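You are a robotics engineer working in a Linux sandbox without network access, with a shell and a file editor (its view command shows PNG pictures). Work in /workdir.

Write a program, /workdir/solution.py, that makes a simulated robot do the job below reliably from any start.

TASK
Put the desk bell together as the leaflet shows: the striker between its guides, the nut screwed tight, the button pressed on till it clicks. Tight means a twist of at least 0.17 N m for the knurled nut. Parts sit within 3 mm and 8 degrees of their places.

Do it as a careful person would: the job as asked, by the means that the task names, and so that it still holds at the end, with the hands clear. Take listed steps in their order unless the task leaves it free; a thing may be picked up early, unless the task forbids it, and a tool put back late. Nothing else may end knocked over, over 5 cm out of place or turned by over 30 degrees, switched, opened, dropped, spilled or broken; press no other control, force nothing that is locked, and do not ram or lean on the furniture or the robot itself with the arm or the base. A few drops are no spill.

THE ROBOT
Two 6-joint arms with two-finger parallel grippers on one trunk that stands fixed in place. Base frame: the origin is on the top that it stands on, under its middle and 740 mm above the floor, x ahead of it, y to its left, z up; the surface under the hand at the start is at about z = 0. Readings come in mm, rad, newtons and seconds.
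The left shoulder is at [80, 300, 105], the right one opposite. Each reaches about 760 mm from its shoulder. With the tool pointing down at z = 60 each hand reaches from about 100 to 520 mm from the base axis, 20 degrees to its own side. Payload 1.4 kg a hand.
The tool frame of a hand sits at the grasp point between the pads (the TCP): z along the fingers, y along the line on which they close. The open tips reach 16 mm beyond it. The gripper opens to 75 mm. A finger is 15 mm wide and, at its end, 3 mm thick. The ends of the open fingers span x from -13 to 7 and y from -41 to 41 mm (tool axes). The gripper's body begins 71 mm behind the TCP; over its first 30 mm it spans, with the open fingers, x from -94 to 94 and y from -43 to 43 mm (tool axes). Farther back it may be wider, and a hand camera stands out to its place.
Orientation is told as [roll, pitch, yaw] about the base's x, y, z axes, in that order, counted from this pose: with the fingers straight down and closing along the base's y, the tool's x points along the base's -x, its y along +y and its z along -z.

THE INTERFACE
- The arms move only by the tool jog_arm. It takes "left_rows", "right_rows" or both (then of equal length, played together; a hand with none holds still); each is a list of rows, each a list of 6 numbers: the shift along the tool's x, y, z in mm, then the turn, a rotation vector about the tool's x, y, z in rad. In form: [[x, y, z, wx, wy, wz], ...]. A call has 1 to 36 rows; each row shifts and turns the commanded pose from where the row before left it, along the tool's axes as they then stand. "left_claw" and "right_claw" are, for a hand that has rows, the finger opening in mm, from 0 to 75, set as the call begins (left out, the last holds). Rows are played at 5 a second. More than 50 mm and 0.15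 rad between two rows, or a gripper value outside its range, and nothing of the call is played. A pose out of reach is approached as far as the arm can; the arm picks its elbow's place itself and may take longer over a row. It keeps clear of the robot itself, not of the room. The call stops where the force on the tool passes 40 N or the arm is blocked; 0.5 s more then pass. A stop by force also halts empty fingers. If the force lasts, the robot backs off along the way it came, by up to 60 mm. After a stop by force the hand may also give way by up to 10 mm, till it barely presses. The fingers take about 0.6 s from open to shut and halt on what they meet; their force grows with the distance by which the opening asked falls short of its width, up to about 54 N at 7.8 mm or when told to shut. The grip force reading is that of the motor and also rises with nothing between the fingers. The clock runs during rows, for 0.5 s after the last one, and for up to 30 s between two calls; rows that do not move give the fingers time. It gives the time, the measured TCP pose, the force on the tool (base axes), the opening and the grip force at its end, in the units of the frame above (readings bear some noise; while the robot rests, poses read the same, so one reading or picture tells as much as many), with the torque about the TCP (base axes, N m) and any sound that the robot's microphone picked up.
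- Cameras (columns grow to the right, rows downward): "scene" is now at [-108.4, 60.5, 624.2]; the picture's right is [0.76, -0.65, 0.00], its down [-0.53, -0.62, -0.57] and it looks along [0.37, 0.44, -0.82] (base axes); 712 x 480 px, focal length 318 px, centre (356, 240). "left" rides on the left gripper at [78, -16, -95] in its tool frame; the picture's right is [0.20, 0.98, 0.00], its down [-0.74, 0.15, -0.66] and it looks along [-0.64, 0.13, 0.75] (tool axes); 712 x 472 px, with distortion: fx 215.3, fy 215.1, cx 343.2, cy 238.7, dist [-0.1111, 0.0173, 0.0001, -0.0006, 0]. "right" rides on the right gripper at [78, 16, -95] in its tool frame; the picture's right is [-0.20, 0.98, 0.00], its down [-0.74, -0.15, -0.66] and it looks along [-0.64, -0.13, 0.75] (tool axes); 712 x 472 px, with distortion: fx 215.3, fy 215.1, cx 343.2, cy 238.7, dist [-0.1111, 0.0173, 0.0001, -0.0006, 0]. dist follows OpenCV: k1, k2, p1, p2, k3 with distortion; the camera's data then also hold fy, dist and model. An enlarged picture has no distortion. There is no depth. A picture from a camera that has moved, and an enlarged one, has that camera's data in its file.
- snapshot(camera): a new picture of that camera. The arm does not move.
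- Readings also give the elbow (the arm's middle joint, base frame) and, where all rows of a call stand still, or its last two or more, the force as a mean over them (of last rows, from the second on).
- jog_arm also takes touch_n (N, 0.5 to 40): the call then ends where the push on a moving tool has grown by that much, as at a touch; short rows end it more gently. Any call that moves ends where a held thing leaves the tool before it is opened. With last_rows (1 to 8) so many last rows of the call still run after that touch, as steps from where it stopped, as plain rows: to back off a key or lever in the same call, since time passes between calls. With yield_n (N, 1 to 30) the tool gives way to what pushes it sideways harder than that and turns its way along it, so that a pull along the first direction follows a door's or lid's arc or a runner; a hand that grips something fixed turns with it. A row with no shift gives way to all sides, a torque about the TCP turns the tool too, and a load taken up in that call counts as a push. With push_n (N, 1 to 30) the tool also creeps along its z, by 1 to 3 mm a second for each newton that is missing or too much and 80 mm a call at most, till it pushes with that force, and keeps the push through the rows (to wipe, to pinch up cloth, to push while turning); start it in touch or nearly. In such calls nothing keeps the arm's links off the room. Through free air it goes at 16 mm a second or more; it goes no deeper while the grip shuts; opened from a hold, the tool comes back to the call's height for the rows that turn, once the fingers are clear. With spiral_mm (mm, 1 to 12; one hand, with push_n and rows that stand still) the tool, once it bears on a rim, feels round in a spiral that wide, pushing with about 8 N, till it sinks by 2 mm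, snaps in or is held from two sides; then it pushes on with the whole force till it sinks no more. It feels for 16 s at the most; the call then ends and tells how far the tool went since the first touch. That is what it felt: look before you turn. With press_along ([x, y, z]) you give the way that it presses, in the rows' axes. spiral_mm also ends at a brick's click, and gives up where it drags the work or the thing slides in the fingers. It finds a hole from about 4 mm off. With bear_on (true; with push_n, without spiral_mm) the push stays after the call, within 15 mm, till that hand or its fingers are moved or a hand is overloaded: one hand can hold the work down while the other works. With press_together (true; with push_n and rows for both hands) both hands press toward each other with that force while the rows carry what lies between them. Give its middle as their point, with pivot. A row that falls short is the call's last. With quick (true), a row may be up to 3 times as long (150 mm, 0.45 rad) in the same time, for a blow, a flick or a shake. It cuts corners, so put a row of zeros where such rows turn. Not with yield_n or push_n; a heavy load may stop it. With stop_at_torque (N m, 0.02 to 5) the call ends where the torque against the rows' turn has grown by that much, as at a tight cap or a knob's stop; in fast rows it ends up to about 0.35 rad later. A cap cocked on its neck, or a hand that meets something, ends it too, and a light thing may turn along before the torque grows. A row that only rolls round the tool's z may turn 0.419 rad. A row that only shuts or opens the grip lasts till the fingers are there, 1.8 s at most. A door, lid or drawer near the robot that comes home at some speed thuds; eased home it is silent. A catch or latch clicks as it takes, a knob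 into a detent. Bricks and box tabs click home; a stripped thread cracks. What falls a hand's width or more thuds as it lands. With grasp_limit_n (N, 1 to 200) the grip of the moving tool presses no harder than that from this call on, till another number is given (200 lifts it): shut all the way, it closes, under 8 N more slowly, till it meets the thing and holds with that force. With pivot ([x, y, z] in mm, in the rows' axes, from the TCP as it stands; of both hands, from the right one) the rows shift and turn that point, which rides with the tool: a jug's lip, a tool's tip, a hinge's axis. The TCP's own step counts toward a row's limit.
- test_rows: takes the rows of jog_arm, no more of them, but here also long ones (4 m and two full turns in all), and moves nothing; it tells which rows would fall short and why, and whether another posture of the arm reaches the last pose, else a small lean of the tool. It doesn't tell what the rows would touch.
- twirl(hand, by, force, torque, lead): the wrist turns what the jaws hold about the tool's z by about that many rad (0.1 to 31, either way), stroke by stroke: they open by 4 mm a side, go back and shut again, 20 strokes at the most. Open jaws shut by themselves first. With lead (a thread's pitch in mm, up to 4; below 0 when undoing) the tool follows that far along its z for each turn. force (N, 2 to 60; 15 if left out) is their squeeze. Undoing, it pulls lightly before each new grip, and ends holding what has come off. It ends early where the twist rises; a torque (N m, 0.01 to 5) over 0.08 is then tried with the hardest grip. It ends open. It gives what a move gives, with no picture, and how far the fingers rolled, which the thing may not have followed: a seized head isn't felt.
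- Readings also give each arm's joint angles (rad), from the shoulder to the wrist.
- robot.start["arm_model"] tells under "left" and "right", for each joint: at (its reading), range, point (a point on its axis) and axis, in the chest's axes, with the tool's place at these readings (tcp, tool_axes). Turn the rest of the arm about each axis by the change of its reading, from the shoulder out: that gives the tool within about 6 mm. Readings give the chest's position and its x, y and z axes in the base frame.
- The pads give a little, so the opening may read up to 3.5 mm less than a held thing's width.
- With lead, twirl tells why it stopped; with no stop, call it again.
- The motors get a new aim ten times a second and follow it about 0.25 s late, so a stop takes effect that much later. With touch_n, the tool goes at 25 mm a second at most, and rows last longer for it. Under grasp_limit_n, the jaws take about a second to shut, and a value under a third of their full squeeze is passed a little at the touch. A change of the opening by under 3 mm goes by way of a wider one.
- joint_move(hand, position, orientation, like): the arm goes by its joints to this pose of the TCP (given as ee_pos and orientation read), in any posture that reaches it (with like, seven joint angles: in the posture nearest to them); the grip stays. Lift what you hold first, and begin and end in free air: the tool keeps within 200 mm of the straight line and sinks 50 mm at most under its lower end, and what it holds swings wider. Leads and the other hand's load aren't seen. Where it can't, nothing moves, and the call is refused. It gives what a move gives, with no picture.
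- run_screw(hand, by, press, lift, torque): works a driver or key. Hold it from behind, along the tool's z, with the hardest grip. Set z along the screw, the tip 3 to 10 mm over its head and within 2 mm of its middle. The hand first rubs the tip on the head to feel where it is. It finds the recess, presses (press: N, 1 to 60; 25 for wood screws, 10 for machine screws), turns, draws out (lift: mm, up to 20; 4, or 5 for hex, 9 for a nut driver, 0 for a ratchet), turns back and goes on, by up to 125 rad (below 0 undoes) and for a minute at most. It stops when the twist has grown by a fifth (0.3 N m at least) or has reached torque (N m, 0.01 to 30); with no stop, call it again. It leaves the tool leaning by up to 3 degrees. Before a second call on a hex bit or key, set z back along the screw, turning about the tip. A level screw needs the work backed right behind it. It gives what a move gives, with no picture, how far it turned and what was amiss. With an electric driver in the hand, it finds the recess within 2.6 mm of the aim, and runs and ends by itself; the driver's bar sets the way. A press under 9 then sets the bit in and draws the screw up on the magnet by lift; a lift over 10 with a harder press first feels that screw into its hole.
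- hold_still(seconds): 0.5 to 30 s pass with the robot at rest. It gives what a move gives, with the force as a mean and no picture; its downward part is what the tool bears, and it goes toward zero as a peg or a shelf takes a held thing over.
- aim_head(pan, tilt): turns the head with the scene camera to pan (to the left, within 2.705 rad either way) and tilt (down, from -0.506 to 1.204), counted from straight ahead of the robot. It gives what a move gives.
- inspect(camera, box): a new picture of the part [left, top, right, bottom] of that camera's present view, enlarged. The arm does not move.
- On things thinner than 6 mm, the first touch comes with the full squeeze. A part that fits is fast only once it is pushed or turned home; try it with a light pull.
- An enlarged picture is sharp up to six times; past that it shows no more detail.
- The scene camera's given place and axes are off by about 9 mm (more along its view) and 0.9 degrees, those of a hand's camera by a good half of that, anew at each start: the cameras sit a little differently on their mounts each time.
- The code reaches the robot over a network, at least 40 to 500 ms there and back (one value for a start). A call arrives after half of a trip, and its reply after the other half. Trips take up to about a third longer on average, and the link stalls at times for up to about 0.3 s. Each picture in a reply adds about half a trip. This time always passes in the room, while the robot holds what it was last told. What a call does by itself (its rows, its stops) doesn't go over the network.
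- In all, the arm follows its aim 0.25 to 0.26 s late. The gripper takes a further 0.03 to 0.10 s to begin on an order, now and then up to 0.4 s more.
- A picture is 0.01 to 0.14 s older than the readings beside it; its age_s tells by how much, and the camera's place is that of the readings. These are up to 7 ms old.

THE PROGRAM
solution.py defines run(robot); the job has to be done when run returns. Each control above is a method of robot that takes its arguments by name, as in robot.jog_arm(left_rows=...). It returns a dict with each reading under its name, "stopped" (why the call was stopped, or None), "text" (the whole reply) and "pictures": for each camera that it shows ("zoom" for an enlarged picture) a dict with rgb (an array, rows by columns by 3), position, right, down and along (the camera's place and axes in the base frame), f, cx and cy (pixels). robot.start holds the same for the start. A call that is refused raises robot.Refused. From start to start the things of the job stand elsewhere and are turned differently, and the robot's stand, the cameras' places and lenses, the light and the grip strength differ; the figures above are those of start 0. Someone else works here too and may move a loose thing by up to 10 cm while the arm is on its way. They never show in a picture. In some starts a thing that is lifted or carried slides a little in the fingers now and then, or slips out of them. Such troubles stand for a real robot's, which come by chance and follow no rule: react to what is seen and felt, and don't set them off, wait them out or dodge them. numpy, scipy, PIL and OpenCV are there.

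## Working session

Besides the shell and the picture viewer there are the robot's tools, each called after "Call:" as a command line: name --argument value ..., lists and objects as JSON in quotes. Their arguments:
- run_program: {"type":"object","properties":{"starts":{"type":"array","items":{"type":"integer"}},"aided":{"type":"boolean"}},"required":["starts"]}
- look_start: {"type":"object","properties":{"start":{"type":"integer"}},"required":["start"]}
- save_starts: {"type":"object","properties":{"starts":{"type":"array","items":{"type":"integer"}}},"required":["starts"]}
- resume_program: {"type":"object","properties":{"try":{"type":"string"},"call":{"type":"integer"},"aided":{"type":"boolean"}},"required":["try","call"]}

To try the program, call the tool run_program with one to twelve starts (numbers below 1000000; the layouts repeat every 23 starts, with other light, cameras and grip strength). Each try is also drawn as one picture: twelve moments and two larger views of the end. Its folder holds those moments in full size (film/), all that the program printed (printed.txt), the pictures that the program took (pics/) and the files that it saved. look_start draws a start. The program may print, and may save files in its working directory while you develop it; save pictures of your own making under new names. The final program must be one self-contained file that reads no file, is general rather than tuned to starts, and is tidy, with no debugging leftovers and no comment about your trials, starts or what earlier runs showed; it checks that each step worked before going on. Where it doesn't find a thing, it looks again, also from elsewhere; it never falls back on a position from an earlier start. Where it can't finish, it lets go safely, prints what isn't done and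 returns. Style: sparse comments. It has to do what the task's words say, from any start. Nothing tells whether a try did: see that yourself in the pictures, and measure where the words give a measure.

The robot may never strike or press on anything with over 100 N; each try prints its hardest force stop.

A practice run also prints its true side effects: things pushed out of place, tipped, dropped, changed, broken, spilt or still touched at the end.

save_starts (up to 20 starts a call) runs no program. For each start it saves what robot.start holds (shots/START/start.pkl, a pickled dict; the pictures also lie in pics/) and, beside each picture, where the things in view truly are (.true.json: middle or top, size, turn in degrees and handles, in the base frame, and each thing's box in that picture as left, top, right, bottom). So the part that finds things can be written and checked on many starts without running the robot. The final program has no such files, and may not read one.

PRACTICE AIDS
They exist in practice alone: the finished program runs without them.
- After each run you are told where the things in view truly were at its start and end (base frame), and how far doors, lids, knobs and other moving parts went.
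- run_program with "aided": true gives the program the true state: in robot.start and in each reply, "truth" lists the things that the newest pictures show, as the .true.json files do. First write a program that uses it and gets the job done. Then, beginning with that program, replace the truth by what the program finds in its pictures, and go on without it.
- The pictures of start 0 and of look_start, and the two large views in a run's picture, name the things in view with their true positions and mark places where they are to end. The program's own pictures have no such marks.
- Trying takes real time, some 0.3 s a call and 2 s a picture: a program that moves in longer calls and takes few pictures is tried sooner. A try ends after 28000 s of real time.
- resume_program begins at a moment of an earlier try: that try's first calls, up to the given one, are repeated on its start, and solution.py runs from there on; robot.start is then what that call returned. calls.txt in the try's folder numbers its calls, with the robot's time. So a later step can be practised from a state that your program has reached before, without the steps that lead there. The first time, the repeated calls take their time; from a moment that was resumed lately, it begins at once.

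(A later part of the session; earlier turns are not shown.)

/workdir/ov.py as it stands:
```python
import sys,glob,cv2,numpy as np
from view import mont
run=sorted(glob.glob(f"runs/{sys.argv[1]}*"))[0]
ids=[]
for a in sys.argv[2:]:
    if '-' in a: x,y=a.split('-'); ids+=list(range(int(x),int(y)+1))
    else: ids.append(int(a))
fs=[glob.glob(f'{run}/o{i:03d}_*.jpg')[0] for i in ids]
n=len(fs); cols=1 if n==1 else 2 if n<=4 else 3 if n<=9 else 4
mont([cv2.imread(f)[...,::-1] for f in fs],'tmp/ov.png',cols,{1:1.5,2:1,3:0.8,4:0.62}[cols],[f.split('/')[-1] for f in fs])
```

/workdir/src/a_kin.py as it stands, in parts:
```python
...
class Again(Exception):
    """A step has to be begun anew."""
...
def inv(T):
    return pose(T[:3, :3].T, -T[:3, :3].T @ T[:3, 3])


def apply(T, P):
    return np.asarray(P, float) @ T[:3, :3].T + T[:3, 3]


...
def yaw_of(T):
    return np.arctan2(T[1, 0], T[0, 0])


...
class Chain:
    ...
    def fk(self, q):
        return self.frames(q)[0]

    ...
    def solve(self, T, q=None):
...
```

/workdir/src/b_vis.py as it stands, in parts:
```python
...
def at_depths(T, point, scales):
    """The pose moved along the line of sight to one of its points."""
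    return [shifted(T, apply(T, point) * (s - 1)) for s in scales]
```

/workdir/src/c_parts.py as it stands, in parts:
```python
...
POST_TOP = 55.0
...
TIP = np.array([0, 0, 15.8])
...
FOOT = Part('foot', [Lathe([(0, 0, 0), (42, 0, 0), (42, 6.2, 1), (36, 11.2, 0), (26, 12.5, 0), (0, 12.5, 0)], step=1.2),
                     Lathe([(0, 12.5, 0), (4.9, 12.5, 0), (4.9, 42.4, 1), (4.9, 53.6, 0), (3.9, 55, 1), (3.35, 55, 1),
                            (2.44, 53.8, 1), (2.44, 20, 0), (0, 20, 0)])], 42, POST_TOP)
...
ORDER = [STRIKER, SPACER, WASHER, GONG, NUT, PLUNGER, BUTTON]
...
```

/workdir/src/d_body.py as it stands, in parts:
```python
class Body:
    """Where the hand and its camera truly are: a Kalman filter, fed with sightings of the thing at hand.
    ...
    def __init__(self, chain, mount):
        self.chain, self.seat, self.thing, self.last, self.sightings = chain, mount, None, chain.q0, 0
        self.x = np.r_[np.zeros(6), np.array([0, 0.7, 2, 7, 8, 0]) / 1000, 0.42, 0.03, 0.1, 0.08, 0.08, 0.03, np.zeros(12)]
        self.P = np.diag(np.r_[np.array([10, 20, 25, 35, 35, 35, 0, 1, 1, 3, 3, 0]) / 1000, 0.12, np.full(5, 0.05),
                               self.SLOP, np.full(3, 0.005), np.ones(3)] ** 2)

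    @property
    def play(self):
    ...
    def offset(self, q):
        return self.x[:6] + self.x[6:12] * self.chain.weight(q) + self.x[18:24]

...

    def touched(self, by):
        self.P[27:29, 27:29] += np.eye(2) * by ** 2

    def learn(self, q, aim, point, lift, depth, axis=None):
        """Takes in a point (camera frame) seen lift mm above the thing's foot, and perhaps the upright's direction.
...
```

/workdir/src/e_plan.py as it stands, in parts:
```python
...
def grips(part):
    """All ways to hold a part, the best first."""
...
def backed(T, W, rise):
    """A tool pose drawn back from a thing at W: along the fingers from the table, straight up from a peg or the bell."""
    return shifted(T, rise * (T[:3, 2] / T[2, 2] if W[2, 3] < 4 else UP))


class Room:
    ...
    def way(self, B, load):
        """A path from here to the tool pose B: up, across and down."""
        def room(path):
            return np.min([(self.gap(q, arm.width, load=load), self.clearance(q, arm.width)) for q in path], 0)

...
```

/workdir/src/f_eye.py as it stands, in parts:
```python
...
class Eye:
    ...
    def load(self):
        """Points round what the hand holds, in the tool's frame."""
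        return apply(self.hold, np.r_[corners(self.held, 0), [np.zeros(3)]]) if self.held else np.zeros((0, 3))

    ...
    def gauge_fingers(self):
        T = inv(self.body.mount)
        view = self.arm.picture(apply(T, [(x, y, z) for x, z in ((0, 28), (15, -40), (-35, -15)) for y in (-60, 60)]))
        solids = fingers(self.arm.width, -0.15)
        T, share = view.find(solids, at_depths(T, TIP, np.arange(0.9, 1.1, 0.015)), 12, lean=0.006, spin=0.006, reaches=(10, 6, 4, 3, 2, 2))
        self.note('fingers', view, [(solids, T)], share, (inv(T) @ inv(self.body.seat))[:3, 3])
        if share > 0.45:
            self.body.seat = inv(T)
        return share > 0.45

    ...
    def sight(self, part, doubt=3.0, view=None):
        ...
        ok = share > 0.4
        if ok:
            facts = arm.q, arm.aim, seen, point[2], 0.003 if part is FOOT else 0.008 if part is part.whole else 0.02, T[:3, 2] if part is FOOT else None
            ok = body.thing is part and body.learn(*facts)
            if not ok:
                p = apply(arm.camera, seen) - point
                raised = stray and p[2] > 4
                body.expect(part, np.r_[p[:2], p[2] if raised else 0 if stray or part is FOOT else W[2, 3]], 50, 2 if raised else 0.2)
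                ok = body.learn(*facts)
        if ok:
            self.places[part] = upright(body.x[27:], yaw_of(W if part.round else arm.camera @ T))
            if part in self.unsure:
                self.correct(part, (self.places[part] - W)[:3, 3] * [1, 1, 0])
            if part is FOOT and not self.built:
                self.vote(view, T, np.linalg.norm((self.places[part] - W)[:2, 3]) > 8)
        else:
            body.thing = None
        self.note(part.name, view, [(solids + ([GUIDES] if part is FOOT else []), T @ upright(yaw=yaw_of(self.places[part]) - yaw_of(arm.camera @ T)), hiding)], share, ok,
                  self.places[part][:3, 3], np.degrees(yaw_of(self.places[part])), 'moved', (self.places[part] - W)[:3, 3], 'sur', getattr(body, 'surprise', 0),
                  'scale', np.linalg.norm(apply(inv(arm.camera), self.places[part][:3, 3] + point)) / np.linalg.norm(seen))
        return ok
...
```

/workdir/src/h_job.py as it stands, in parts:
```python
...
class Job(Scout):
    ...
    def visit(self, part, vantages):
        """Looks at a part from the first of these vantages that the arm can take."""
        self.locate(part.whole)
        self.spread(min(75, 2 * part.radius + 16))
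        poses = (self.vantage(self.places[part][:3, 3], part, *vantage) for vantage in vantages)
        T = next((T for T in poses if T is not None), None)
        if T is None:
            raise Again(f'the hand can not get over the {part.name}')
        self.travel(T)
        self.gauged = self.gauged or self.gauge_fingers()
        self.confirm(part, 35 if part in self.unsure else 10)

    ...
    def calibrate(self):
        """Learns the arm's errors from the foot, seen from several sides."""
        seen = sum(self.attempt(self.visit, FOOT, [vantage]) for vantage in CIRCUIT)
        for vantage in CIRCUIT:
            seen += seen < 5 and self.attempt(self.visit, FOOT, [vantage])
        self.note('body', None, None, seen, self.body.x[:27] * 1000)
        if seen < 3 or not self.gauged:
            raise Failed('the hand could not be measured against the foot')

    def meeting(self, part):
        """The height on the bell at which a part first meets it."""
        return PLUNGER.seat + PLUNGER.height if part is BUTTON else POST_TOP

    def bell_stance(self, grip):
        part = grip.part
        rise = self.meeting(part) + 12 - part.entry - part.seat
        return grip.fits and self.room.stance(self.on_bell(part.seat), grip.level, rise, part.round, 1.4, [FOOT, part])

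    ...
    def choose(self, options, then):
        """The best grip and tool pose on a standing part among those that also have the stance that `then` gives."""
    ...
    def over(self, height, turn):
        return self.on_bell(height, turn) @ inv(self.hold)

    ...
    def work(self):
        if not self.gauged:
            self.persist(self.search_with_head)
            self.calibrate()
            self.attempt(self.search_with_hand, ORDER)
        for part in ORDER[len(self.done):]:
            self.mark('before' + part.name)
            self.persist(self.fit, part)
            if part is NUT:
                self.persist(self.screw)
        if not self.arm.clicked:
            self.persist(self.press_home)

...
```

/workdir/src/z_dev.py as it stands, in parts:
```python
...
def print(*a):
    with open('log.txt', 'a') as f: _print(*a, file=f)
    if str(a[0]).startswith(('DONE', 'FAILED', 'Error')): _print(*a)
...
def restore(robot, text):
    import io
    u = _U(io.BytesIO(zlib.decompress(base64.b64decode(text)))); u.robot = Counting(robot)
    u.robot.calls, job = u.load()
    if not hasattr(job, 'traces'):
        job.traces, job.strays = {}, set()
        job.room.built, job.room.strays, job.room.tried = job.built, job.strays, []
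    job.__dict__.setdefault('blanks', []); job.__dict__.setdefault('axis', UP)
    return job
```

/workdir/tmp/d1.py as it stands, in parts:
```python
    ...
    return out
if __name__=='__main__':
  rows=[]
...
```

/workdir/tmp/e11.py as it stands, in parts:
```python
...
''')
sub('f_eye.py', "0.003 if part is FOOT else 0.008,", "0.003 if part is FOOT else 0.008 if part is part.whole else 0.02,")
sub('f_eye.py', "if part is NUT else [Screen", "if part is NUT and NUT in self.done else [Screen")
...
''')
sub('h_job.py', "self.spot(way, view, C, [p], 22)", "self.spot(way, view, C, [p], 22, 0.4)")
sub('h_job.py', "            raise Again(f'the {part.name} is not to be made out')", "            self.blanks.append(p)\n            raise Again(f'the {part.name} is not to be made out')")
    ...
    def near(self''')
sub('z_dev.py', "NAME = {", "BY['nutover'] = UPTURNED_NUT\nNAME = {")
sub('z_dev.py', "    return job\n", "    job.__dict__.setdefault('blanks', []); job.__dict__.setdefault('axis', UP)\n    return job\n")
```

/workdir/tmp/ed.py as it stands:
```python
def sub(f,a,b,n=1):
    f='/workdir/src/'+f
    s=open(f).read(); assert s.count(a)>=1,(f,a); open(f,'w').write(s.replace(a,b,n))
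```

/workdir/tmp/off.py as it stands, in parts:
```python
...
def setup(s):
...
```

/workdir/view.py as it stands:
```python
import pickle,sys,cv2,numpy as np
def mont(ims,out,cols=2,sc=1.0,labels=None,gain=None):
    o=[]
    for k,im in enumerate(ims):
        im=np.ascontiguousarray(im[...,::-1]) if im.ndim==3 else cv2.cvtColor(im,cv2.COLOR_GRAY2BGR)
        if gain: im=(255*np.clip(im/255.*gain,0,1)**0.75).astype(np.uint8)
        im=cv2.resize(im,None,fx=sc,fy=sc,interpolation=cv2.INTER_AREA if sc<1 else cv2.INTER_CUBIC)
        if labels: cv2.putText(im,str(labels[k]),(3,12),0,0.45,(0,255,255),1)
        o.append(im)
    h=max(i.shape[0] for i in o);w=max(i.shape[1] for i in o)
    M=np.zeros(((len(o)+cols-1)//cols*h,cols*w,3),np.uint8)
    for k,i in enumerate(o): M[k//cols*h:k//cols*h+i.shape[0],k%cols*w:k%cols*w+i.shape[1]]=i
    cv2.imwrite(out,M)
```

View /workdir/tmp/ov.png

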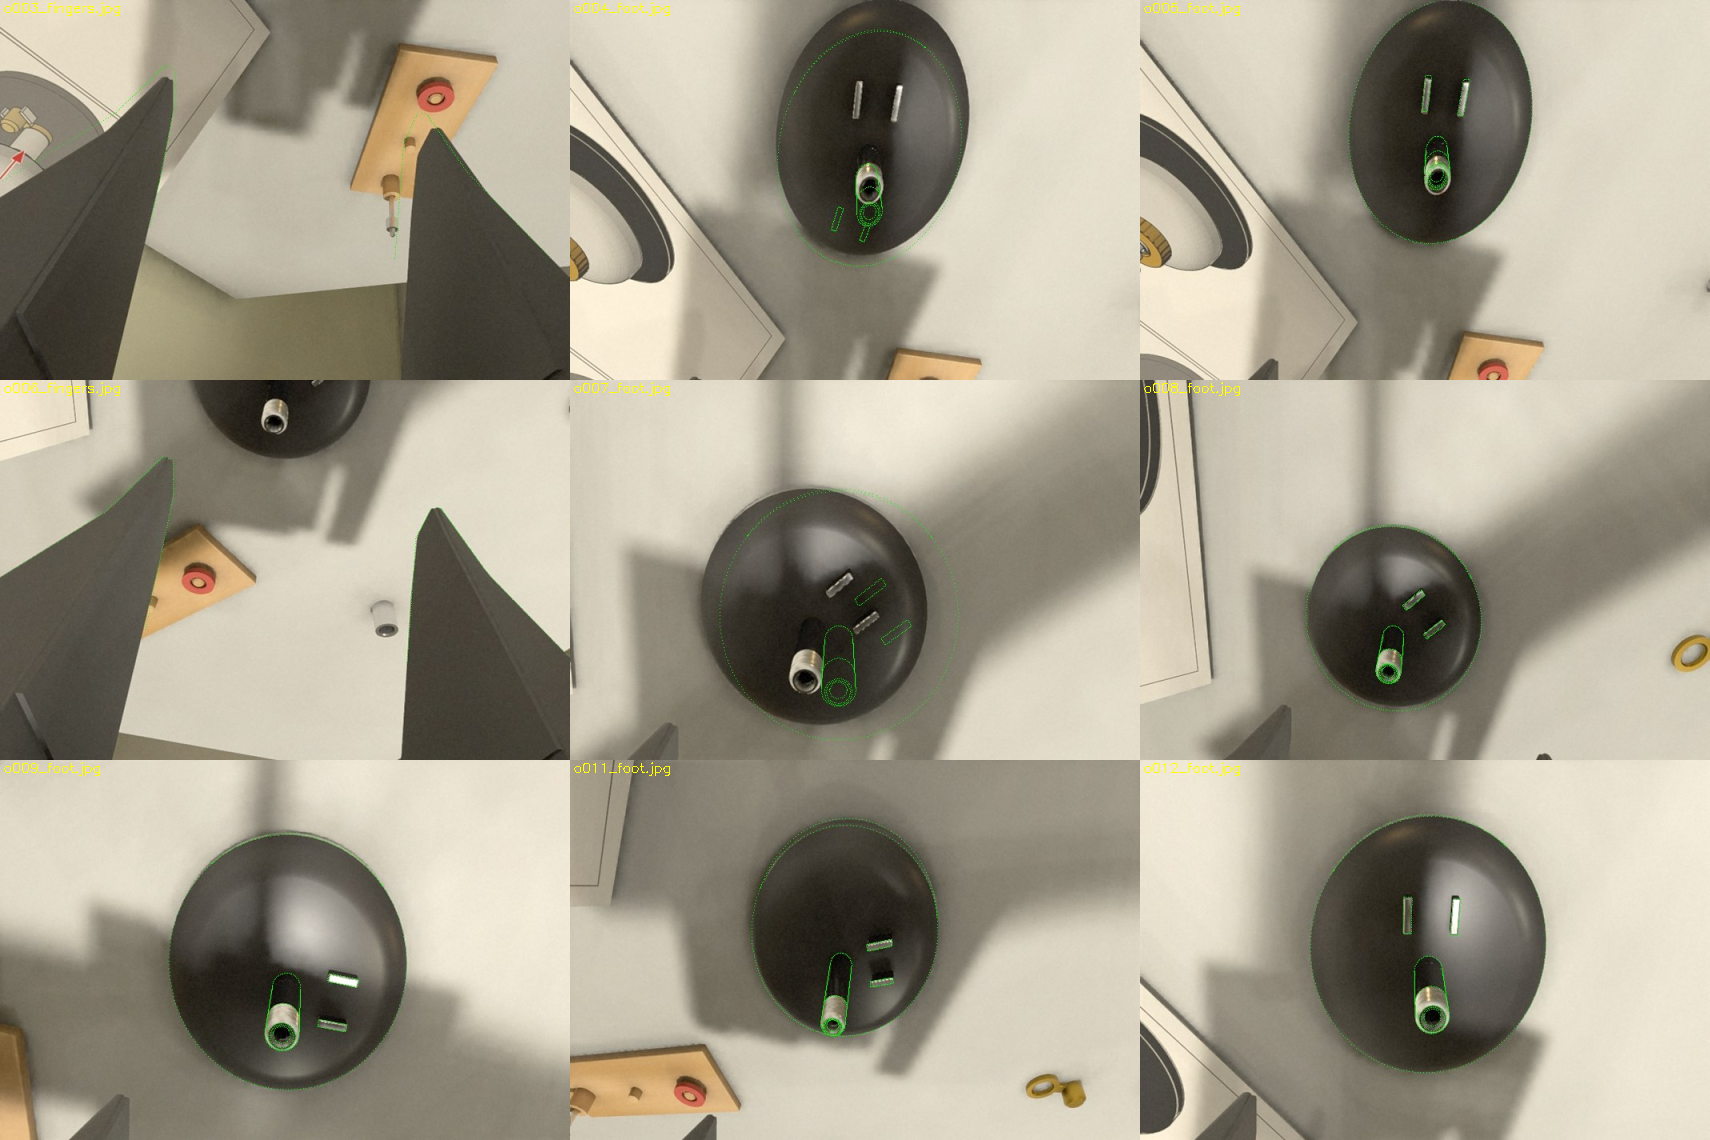

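View /workdir/runs/061_start410/film.png

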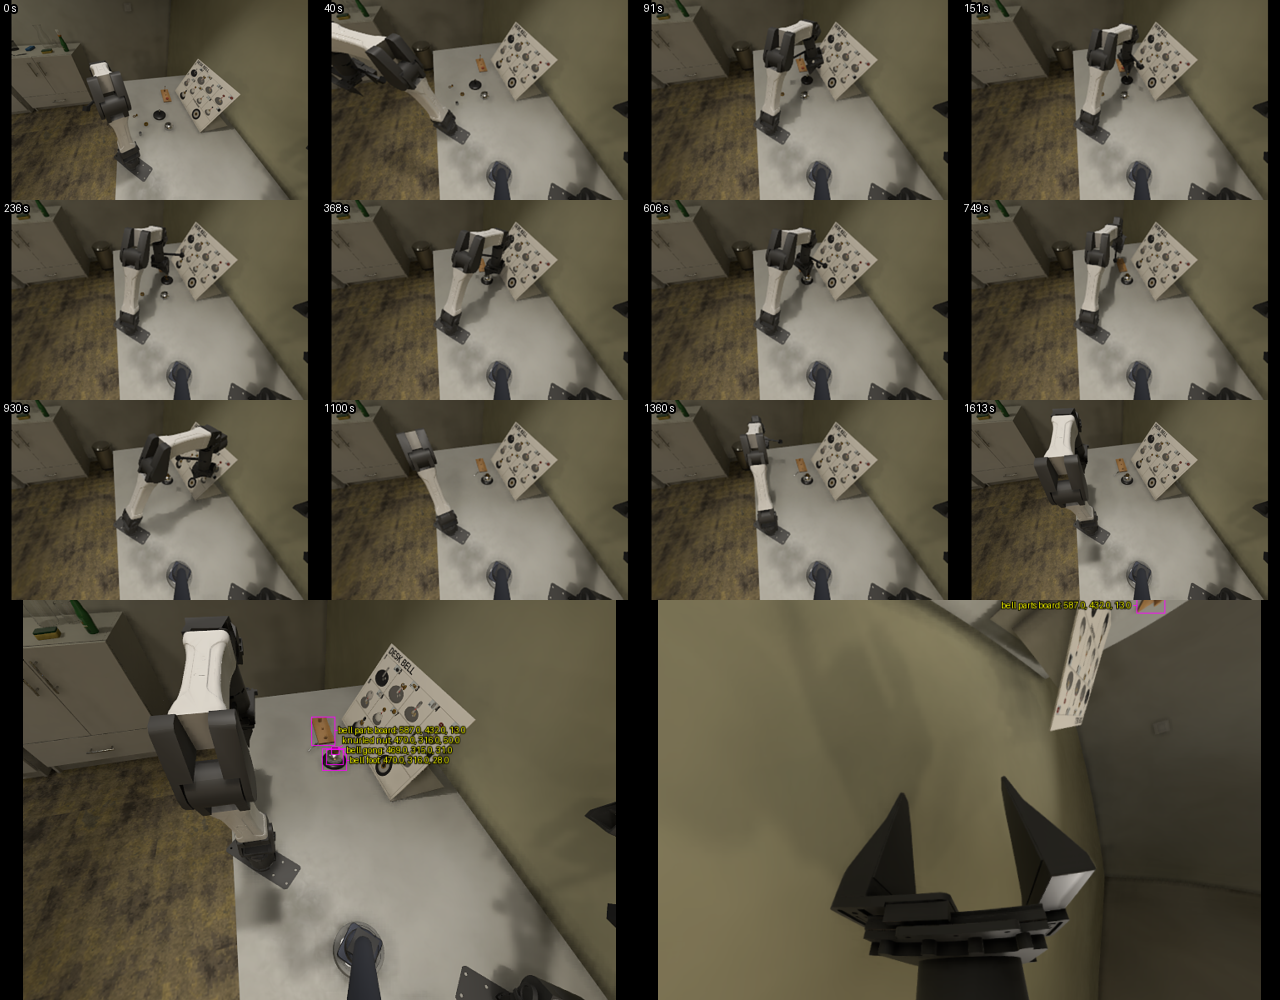

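```bash
cd /workdir && grep -h "\] fingers" runs/05[2-4]*/log.txt runs/061*/log.txt | awk '{$1="";$2="";print}' | sort -k2 | head -50; grep -c . runs/061_start410/calls.txt; ./py ov.py 061_start410 143 148 149 157 165 179 196 201 215
```

```text
  fingers 0.340 [-12.58 3.01 3.86]
  fingers 0.786 [ -0.96 1.03 -11.33]
  fingers 0.804 [ 3.06 -0.57 -6.69]
  fingers 0.829 [ 0.37 -0.56 1.61]
  fingers 0.833 [ 4.59 -4.22 -5.24]
  fingers 0.833 [-13.97 1.42 13.17]
  fingers 0.845 [ 5.53 -1.93 2.41]
  fingers 0.847 [-0.71 0.09 0.92]
  fingers 0.848 [-2.73 -2.05 2.94]
  fingers 0.861 [12.98 -5.03 -5.49]
  fingers 0.864 [10.64 -5.34 -5.44]
  fingers 0.868 [2.52 2.42 3.7 ]
  fingers 0.876 [ 0.4 -4.71 -0.55]
  fingers 0.881 [ 7.94 1.1 -4.93]
  fingers 0.883 [-4.59 6.79 6.88]
  fingers 0.886 [-4.05 -1.9 5.37]
  fingers 0.894 [ 9.03 -1.28 -0.89]
  fingers 0.900 [-10.35 -0.91 1.17]
  fingers 0.902 [1.38 1.53 4.4 ]
  fingers 0.904 [ 3.34 -1.51 1.12]
  fingers 0.906 [ 5.39 -3.09 -15.41]
  fingers 0.908 [ 11.26 -0.01 -11.02]
  fingers 0.910 [ 2.84 2.83 -4.21]
  fingers 0.911 [-0.03 1.8 -1.35]
  fingers 0.919 [ 1.46 1.93 -6.25]
907
```

View /workdir/tmp/ov.png

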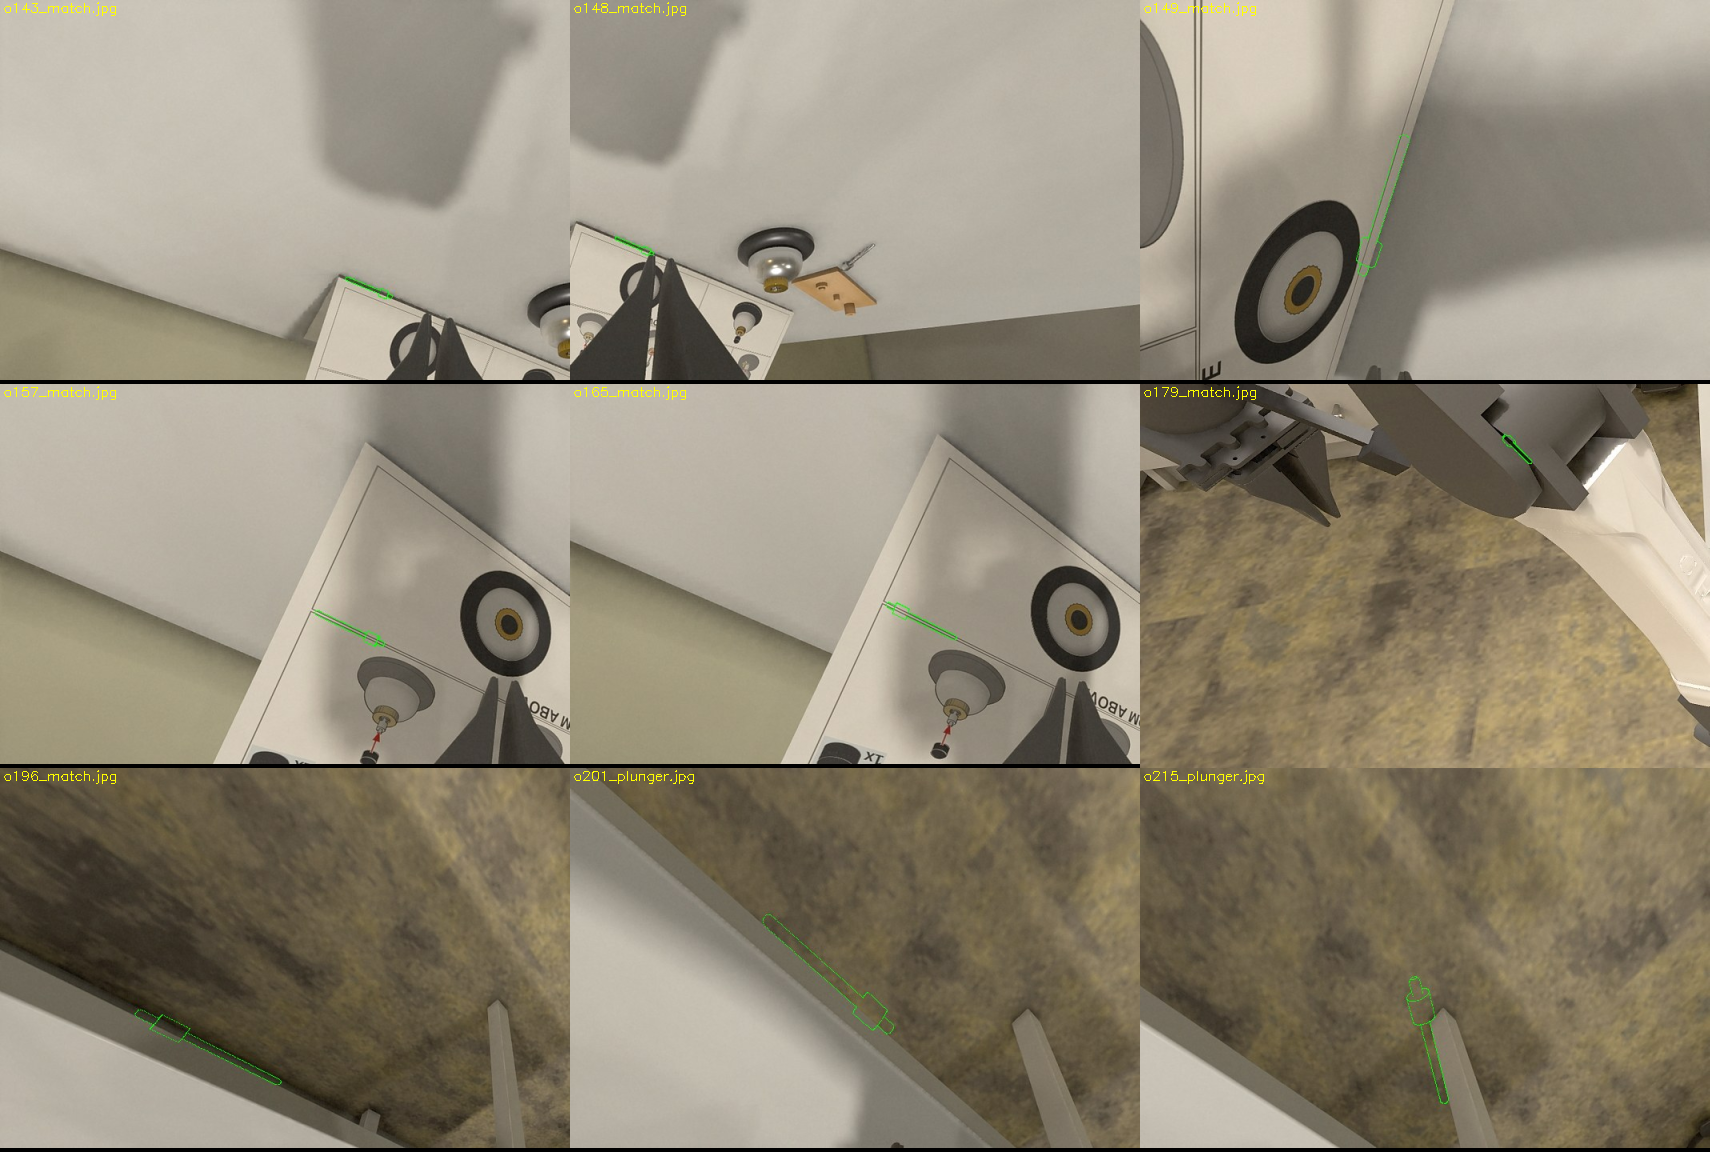

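```bash
cd /workdir && cat > tmp/e12.py <<'EOF'
from ed import sub
sub('f_eye.py', "at_depths(T, TIP, np.arange(0.9, 1.1, 0.015)), 12, lean=0.006", "at_depths(T, TIP, np.arange(0.79, 1.22, 0.015)), 16, best=6, lean=0.006")
sub('f_eye.py', """        if share > 0.45:
            self.body.seat = inv(T)
        return share > 0.45""", """        if share < 0.55:
            raise Again('the fingers are not to be made out')
        self.body.seat, self.gauged = inv(T), True""")
sub('h_job.py', "        self.gauged = self.gauged or self.gauge_fingers()\n", "        if not self.gauged:\n            self.gauge_fingers()\n")
sub('h_job.py', "        if seen < 3 or not self.gauged:", "        if seen < 3:")
sub('d_body.py', """                               self.SLOP, np.full(3, 0.005), np.ones(3)] ** 2)
""", """                               self.SLOP, np.full(3, 0.005), np.ones(3)] ** 2)
        self.prior = self.P.copy()
""")
sub('d_body.py', """    def touched(self, by):""", """    def unsettle(self):
        self.P = self.P + 0.2 * self.prior

    def touched(self, by):""")
sub('f_eye.py', """                ok = body.learn(*facts)
        if ok:""", """                ok = body.learn(*facts)
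            if not ok and part is FOOT and share > 0.65:
                body.unsettle()
                ok = body.learn(*facts)
        if ok:""")
sub('z_dev.py', "    job.__dict__.setdefault('blanks', [])", "    job.body.__dict__.setdefault('prior', Body(job.chain, job.body.seat).prior)\n    job.__dict__.setdefault('blanks', [])")
EOF
./py tmp/e12.py; cat tmp/rep.py tmp/off.py; ./py tab.py 2>/dev/null | head -30
```

```text
import pickle, json, glob, numpy as np, sys, time, types
from PIL import Image
src=''.join(open(f).read() for f in sorted(glob.glob('src/[a-h]_*.py')))
exec(src)
np.set_printoptions(precision=2, suppress=True, linewidth=200)
BY={p.name:p for p in [FOOT]+ORDER}
def zooms(run): return sorted(glob.glob(f'runs/{run}/pics/*zoom.png'))
def load_view(f):
    m=json.load(open(f[:-4]+'.json')); m['rgb']=np.array(Image.open(f).convert('RGB')); return View(m)
def mock(e,point=None):
    j=Job.__new__(Job)
    j.body=types.SimpleNamespace(mount=e['mount']); j.arm=types.SimpleNamespace(width=e['width'],camera=e['camera'])
    j.places={BY[k]:v for k,v in e['places'].items()}; j.built={BY[k]:BY[k].seat for k in e['built']}
    if e['held']:
        p=BY[e['held']]; hammer=p is STRIKER and e['width']<13
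        j.grip=types.SimpleNamespace(part=p,pose=e['hold'],point=HAMMER*hammer+UP*((7.2 if hammer else p.tips)+3))
    else: j.grip=None
    return j
BY.update({p.name: p for p in PEGS.values()})
BY.update({p.name + str(i): f for p in FALLS for i, f in enumerate(FALLS[p])})
NAME = {id(p): k for k, p in BY.items()}
def crop(v, solids, T, size=560, draw=True, hiding=()):
    P,u,n=v.draw(solids,T,hiding); c=(u.min(0)+u.max(0))/2; r=(u.max(0)-u.min(0)).max()*0.6; s=size/(2*r)
    im=cv2.warpAffine(v.rgb,np.array([[s,0,size/2-s*c[0]],[0,s,size/2-s*c[1]]]),(size,size),flags=cv2.INTER_CUBIC)
    if draw:
        for x in (u-c)*s+size/2: cv2.circle(im,(int(round(x[0])),int(round(x[1]))),1,(0,255,0),-1)
    return im
_zooms=zooms
def zooms(run): return [f for f in _zooms(run) if not f.split('/')[-1].startswith('000')]
import os
def zooms(run): return _zooms(run)[int(os.environ.get('OFF',0)):]
import pickle, json, glob, numpy as np, sys, time
src=''.join(open(f).read() for f in sorted(glob.glob('src/[a-h]_*.py')))
exec(src)
np.set_printoptions(precision=2, suppress=True, linewidth=200)
Job.note=lambda *a:None
class Fake:
    class Refused(Exception): pass
    def __init__(self,s): self.start=pickle.load(open(f'shots/{s}/start.pkl','rb')); self.tests=0
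    def test_rows(self,**k): self.tests+=1; return {}
NAMES={'foot':FOOT,**{p.name:p for p in ORDER}}
def truth(s):
    T={}
    for s2 in (s,s+23,s+46):
        for f in glob.glob(f'shots/{s2}/pics/*.true.json'):
            for t in json.load(open(f))['things']: T[t['name'].split()[-1]]=t
    return T
def setup(s):
    job=Job(Fake(s)); T=truth(s)
    for n,t in T.items():
        c=np.array(t['centre'],float); yaw=np.radians(t['yaw'])
        if n in NAMES:
            p=NAMES[n]; W=upright([c[0],c[1],p.rest],yaw)
            if p is STRIKER: W=W@upright([-7.2,0,0])
            job.places[p]=W
        if n=='leaflet': job.room.leaflet=upright([c[0],c[1],0],yaw)
    return job
0 L [399.8, 292.2, 129.2] [-0.019, -0.003, 0.005] R [304.9, -248.0, 301.9] [0.347, -0.997, -0.19] head [0.866, 0.958] [-108.4   60.5  624.2] 317.7 [60.0, 300.0, -40.9] [60.0, -300.0, -40.9]
     foot [376, 316, 28] -31 t0 | striker [333, 417, 8] 178 t0 | spacer [422, 439, 11] 176 t0 | washer [515, 464, 16] -131 t0 | gong [199, 180, 14] 120 t0 | plunger [581, 539, 36] -131 t2 | nut [257, 392, 5] -163 t0 | button [155, 297, 6] 129 t0 | leaflet [563, 111, 133] -135 t0 | board [548, 502, 13] -131 t0
     foot [84, 84, 55] | striker [33, 17, 15] | spacer [17, 16, 22] | washer [22, 21, 4] | gong [58, 58, 28] | plunger [9, 9, 55] | nut [25, 24, 10] | button [16, 16, 12] | leaflet [420, 193, 265] | board [150, 60, 26]
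1 L [186.9, 628.2, 112.1] [-0.007, 0.009, 0.023] R [304.1, -247.6, 303.2] [0.353, -0.997, -0.195] head [0.817, 0.998] [-107.4   55.9  621.1] 270.7 [60.0, 300.0, -40.9] [60.0, -300.0, -40.9]
     foot [280, 373, 28] -81 t0 | striker [419, 412, 8] 60 t0 | spacer [530, 391, 11] -171 t0 | gong [242, 221, 14] 153 t0 | plunger [578, 538, 36] -152 t2 | nut [311, 278, 5] -50 t0 | button [144, 317, 6] -152 t0 | board [534, 515, 13] -152 t0
     foot [84, 84, 55] | striker [33, 17, 15] | spacer [17, 16, 22] | gong [58, 58, 28] | plunger [9, 9, 55] | nut [25, 24, 10] | button [16, 16, 12] | board [150, 60, 26]
2 L [157.2, 537.9, 132.3] [-0.012, 0.019, 0.014] R [303.2, -248.6, 303.3] [0.347, -1.0, -0.192] head [0.874, 0.918] [-107.2   63.   627.5] 354.4 [60.0, 300.0, -40.9] [60.0, -300.0, -40.9]
     foot [413, 333, 28] 160 t0 | striker [418, 502, 8] -34 t0 | spacer [273, 352, 11] 157 t0 | washer [490, 439, 16] -155 t0 | gong [307, 270, 14] -77 t0 | plunger [581, 480, 36] -155 t2 | nut [230, 397, 5] -108 t0 | button [128, 243, 6] -107 t0 | board [536, 460, 13] -155 t0
     foot [84, 84, 55] | striker [33, 17, 15] | spacer [17, 16, 22] | washer [22, 21, 4] | gong [58, 58, 28] | plunger [9, 9, 55] | nut [25, 24, 10] | button [16, 16, 12] | board [150, 60, 26]
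3 L [187.1, 626.2, 106.5] [-0.015, 0.009, 0.021] R [302.9, -243.6, 301.8] [0.373, -0.988, -0.192] head [1.007, 0.911] [-115.8   69.9  628. ] 344.3 [60.0, 300.0, -40.9] [60.0, -300.0, -40.9]
     foot [350, 391, 28] -56 t0 | striker [315, 533, 8] -163 t0 | spacer [429, 475, 11] 80 t0 | washer [512, 432, 16] -124 t0 | gong [239, 451, 14] 44 t0 | plunger [568, 514, 36] -124 t2 | nut [269, 256, 5] -170 t0 | button [171, 179, 6] 106 t0 | board [540, 473, 13] -124 t0
     foot [84, 84, 55] | striker [33, 17, 15] | spacer [17, 16, 22] | washer [22, 21, 4] | gong [58, 58, 28] | plunger [9, 9, 55] | nut [25, 24, 10] | button [16, 16, 12] | board [150, 60, 26]
4 L [400.4, 291.8, 125.3] [-0.021, -0.005, 0.007] R [304.3, -248.1, 301.9] [0.345, -0.995, -0.19] head [0.391, 1.005] [-89.6  29.  620.5] 273.2 [60.0, 300.0, -40.9] [60.0, -300.0, -40.9]
     foot [406, 314, 28] 146 t0 | striker [445, 419, 8] -57 t0 | spacer [330, 610, 11] 2 t0 | gong [266, 244, 14] -13 t0 | nut [224, 367, 5] 73 t0 | button [109, 219, 6] 23 t0 | leaflet [631, 203, 133] -133 t0 | board [557, 476, 13] -118 t0
     foot [84, 84, 55] | striker [33, 17, 15] | spacer [17, 16, 22] | gong [58, 58, 28] | nut [25, 24, 10] | button [16, 16, 12] | leaflet [420, 193, 265] | board [150, 60, 26]
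5 L [157.6, 536.3, 138.0] [-0.016, 0.016, 0.017] R [303.9, -248.1, 302.7] [0.351, -0.995, -0.197] head [0.291, 1.04] [-89.6  21.2 617.9] 352.2 [60.0, 300.0, -40.9] [60.0, -300.0, -40.9]
     foot [257, 363, 28] -12 t0 | striker [418, 524, 8] 160 t0 | spacer [468, 331, 11] -111 t0 | washer [541, 447, 16] -112 t0 | gong [394, 283, 14] -27 t0 | plunger [578, 539, 36] -112 t2 | nut [209, 231, 5] -144 t0 | button [137, 335, 6] 11 t0 | board [559, 494, 13] -112 t0
     foot [84, 84, 55] | striker [33, 17, 15] | spacer [17, 16, 22] | washer [22, 21, 4] | gong [58, 58, 28] | plunger [9, 9, 55] | nut [25, 24, 10] | button [16, 16, 12] | board [150, 60, 26]
6 L [398.4, 291.9, 135.9] [-0.021, 0.002, 0.007] R [303.7, -247.7, 302.3] [0.353, -0.991, -0.195] head [0.63, 0.96] [-95.8  46.8 624.2] 364.3 [60.0, 300.0, -40.9] [60.0, -300.0, -40.9]
     foot [262, 364, 28] 149 t0 | striker [441, 408, 8] 125 t0 | spacer [336, 428, 11] -52 t0 | washer [478, 504, 16] -102 t0 | gong [416, 307, 14] 150 t0 | plunger [500, 601, 36] -102 t2 | nut [300, 237, 5] -137 t0 | button [154, 204, 6] -72 t0 | leaflet [553, 121, 133] -132 t0 | board [488, 553, 13] -102 t0
     foot [84, 84, 55] | striker [33, 17, 15] | spacer [17, 16, 22] | washer [22, 21, 4] | gong [58, 58, 28] | plunger [9, 9, 55] | nut [25, 24, 10] | button [16, 16, 12] | leaflet [420, 193, 265] | board [150, 60, 26]
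7 L [398.3, 291.7, 131.2] [-0.024, 0.003, 0.004] R [302.7, -243.6, 302.5] [0.375, -0.991, -0.192] head [0.637, 1.026] [-100.1   44.4  618.9] 340.8 [60.0, 300.0, -40.9] [60.0, -300.0, -40.9]
     foot [290, 346, 28] -85 t0 | striker [271, 460, 8] 160 t0 | spacer [484, 540, 11] -20 t0 | washer [441, 347, 16] -118 t0 | gong [238, 207, 14] 8 t0 | plunger [488, 434, 36] -118 t2 | nut [171, 108, 5] -104 t0 | button [162, 189, 6] -135 t0 | board [464, 391, 13] -118 t0 | leaflet [490, 101, 133] -125 t0
     foot [84, 84, 55] | striker [33, 17, 15] | spacer [17, 16, 22] | washer [22, 21, 4] | gong [58, 58, 28] | plunger [9, 9, 55] | nut [25, 24, 10] | button [16, 16, 12] | board [150, 60, 26] | leaflet [420, 193, 265]
8 L [399.5, 292.5, 130.5] [-0.017, 0.0, 0.005] R [302.4, -243.8, 303.4] [0.377, -0.993, -0.196] head [0.923, 1.014] [-114.5   60.2  619.9] 271.7 [60.0, 300.0, -40.9] [60.0, -300.0, -40.9]
     foot [221, 127, 28] 98 t0 | striker [299, 369, 8] 177 t0 | spacer [363, 449, 11] -25 t0 | washer [310, 279, 16] -153 t0 | gong [148, 241, 14] 55 t0 | plunger [398, 325, 36] -153 t2 | nut [115, 70, 5] 23 t0 | button [-8, 249, 6] -35 t0 | board [354, 302, 13] -153 t0 | leaflet [357, -45, 133] -147 t0
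     foot [84, 84, 55] | striker [33, 17, 15] | spacer [17, 16, 22] | washer [22, 21, 4] | gong [58, 58, 28] | plunger [9, 9, 55] | nut [25, 24, 10] | button [16, 16, 12] | board [150, 60, 26] | leaflet [420, 193, 265]
9 L [399.9, 291.8, 128.4] [-0.021, -0.002, 0.007] R [297.1, -248.1, 283.1] [0.344, -0.914, -0.206] head [0.178, 0.997] [-84.4  13.6 621.2] 325.9 [60.0, 300.0, -40.9] [60.0, -300.0, -40.9]
     foot [200, 138, 28] 132 t0 | spacer [318, 335, 11] -152 t0 | washer [384, 278, 16] -132 t0 | gong [287, 236, 14] -117 t0 | plunger [450, 352, 36] -132 t2 | nut [147, 216, 5] -34 t0 | button [107, 28, 6] 168 t0 | board [417, 315, 13] -132 t0 | leaflet [368, -33, 133] -138 t0
     foot [84, 84, 55] | spacer [17, 16, 22] | washer [22, 21, 4] | gong [58, 58, 28] | plunger [9, 9, 55] | nut [25, 24, 10] | button [16, 16, 12] | board [150, 60, 26] | leaflet [420, 193, 265]
```

```bash
cd /workdir && cat > tmp/w1.py <<'EOF'
from off import *
import sys
from multiprocessing import Pool
def one(s):
    job=setup(s); arm=job.arm; out=[]
    if job.room.leaflet is None or FOOT not in job.places: return s,[]
    def put(q): arm.q=q-job.body.offset(q); arm.aim=arm.q.copy()
    for part in ORDER:
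        if part not in job.places: job.built[part]=part.seat; continue
        arm.width=min(75,2*part.radius+16)
        plan=job.choose(grips(part),job.onward)
        if plan:
            grip,T=plan; W=T@grip.pose
            job.places.pop(part); job.grip=grip; arm.width=grip.width
            put(job.chain.solve(backed(T,W,26)))
            st=job.bell_stance(grip); turn=yaw_of(inv(job.places[FOOT])@st[1]@job.hold)
            B=job.over(max(job.meeting(part)-part.entry,POST_TOP)+11,turn)
            t=time.time()
            try:
                path=job.room.way(B,job.load())
                z=[apply(job.chain.fk(q)@job.hold,[0,0,0])[2] for q in path]
                out.append('%s %d/%d(%.1f)'%(part.name[:3],max(z),len(path),time.time()-t))
            except Again: out.append(part.name[:3]+' NONE')
            job.grip=None
        else: job.places.pop(part); out.append(part.name[:3]+' ferry')
        job.built[part]=part.seat
    return s,out
if __name__=='__main__':
    with Pool(4) as p:
        for s,o in p.map(one,range(23)): print(s,*o)
EOF
nproc; time OMP_NUM_THREADS=1 ./py tmp/w1.py
```

```text
2
0 str 80/35(0.1) spa 86/21(0.0) was 94/24(0.0) gon 84/32(0.0) nut 81/19(0.0) plu 93/24(0.0) but 86/16(0.0)
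1
2
3
4 str 80/37(0.0) spa 84/17(0.0) gon 84/26(0.0) nut 88/16(0.0) but 89/25(0.0)
5
6 str 93/13(0.0) spa 88/26(0.0) was 114/22(0.0) gon 96/22(0.0) nut 82/19(0.0) plu 114/23(0.0) but 86/19(0.0)
7 str 81/29(0.0) spa 111/20(0.0) was 100/26(0.0) gon 80/32(0.0) nut 80/38(0.0) plu 101/21(0.0) but 86/26(0.0)
8 str 80/22(0.0) spa 89/39(0.0) was 83/32(0.0) gon 80/15(0.0) nut 80/18(0.0) plu 90/34(0.0) but 159/44(0.6)
9 spa 83/14(0.0) was 92/16(0.0) gon 81/18(0.0) nut 197/49(0.1) plu 97/17(0.0) but 88/25(0.0)
10 str 82/12(0.0) spa 80/21(0.0) was 96/36(0.0) gon 83/20(0.0) nut 80/20(0.0) plu 100/32(0.0) but 154/16(0.4)
11 str 85/12(0.0) spa 83/13(0.0) gon 82/29(0.0) nut 90/16(0.0) but 99/22(0.0)
12 str 80/27(0.0) spa 100/20(0.0) was 86/16(0.0) gon 80/15(0.0) nut 85/17(0.0) plu 91/19(0.0) but 86/23(0.0)
13
14 str 162/23(0.4) spa 80/19(0.1) was 82/13(0.0) gon 94/20(0.0) nut 89/24(0.0) plu 80/15(0.0) but 101/23(0.0)
15 str 92/13(0.0) spa 80/19(0.0) was 91/21(0.0) gon 81/34(0.0) nut 82/22(0.0) plu 93/26(0.0) but 86/29(0.0)
16 str 84/35(0.0) spa 80/28(0.0) was 87/19(0.0) gon 80/16(0.0) nut 86/27(0.0) but 95/21(0.0)
17
18 str 86/13(0.0) spa 84/30(0.0) was 89/28(0.0) gon 80/18(0.0) nut 80/24(0.0) plu 98/19(0.0) but 85/13(0.0)
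19
20 was 93/21(0.0) gon 84/29(0.0) nut 80/26(0.0) plu 103/29(0.0) but 86/27(0.0)
21
22
real	0m4.648s
user	0m8.621s
sys	0m0.086s
```

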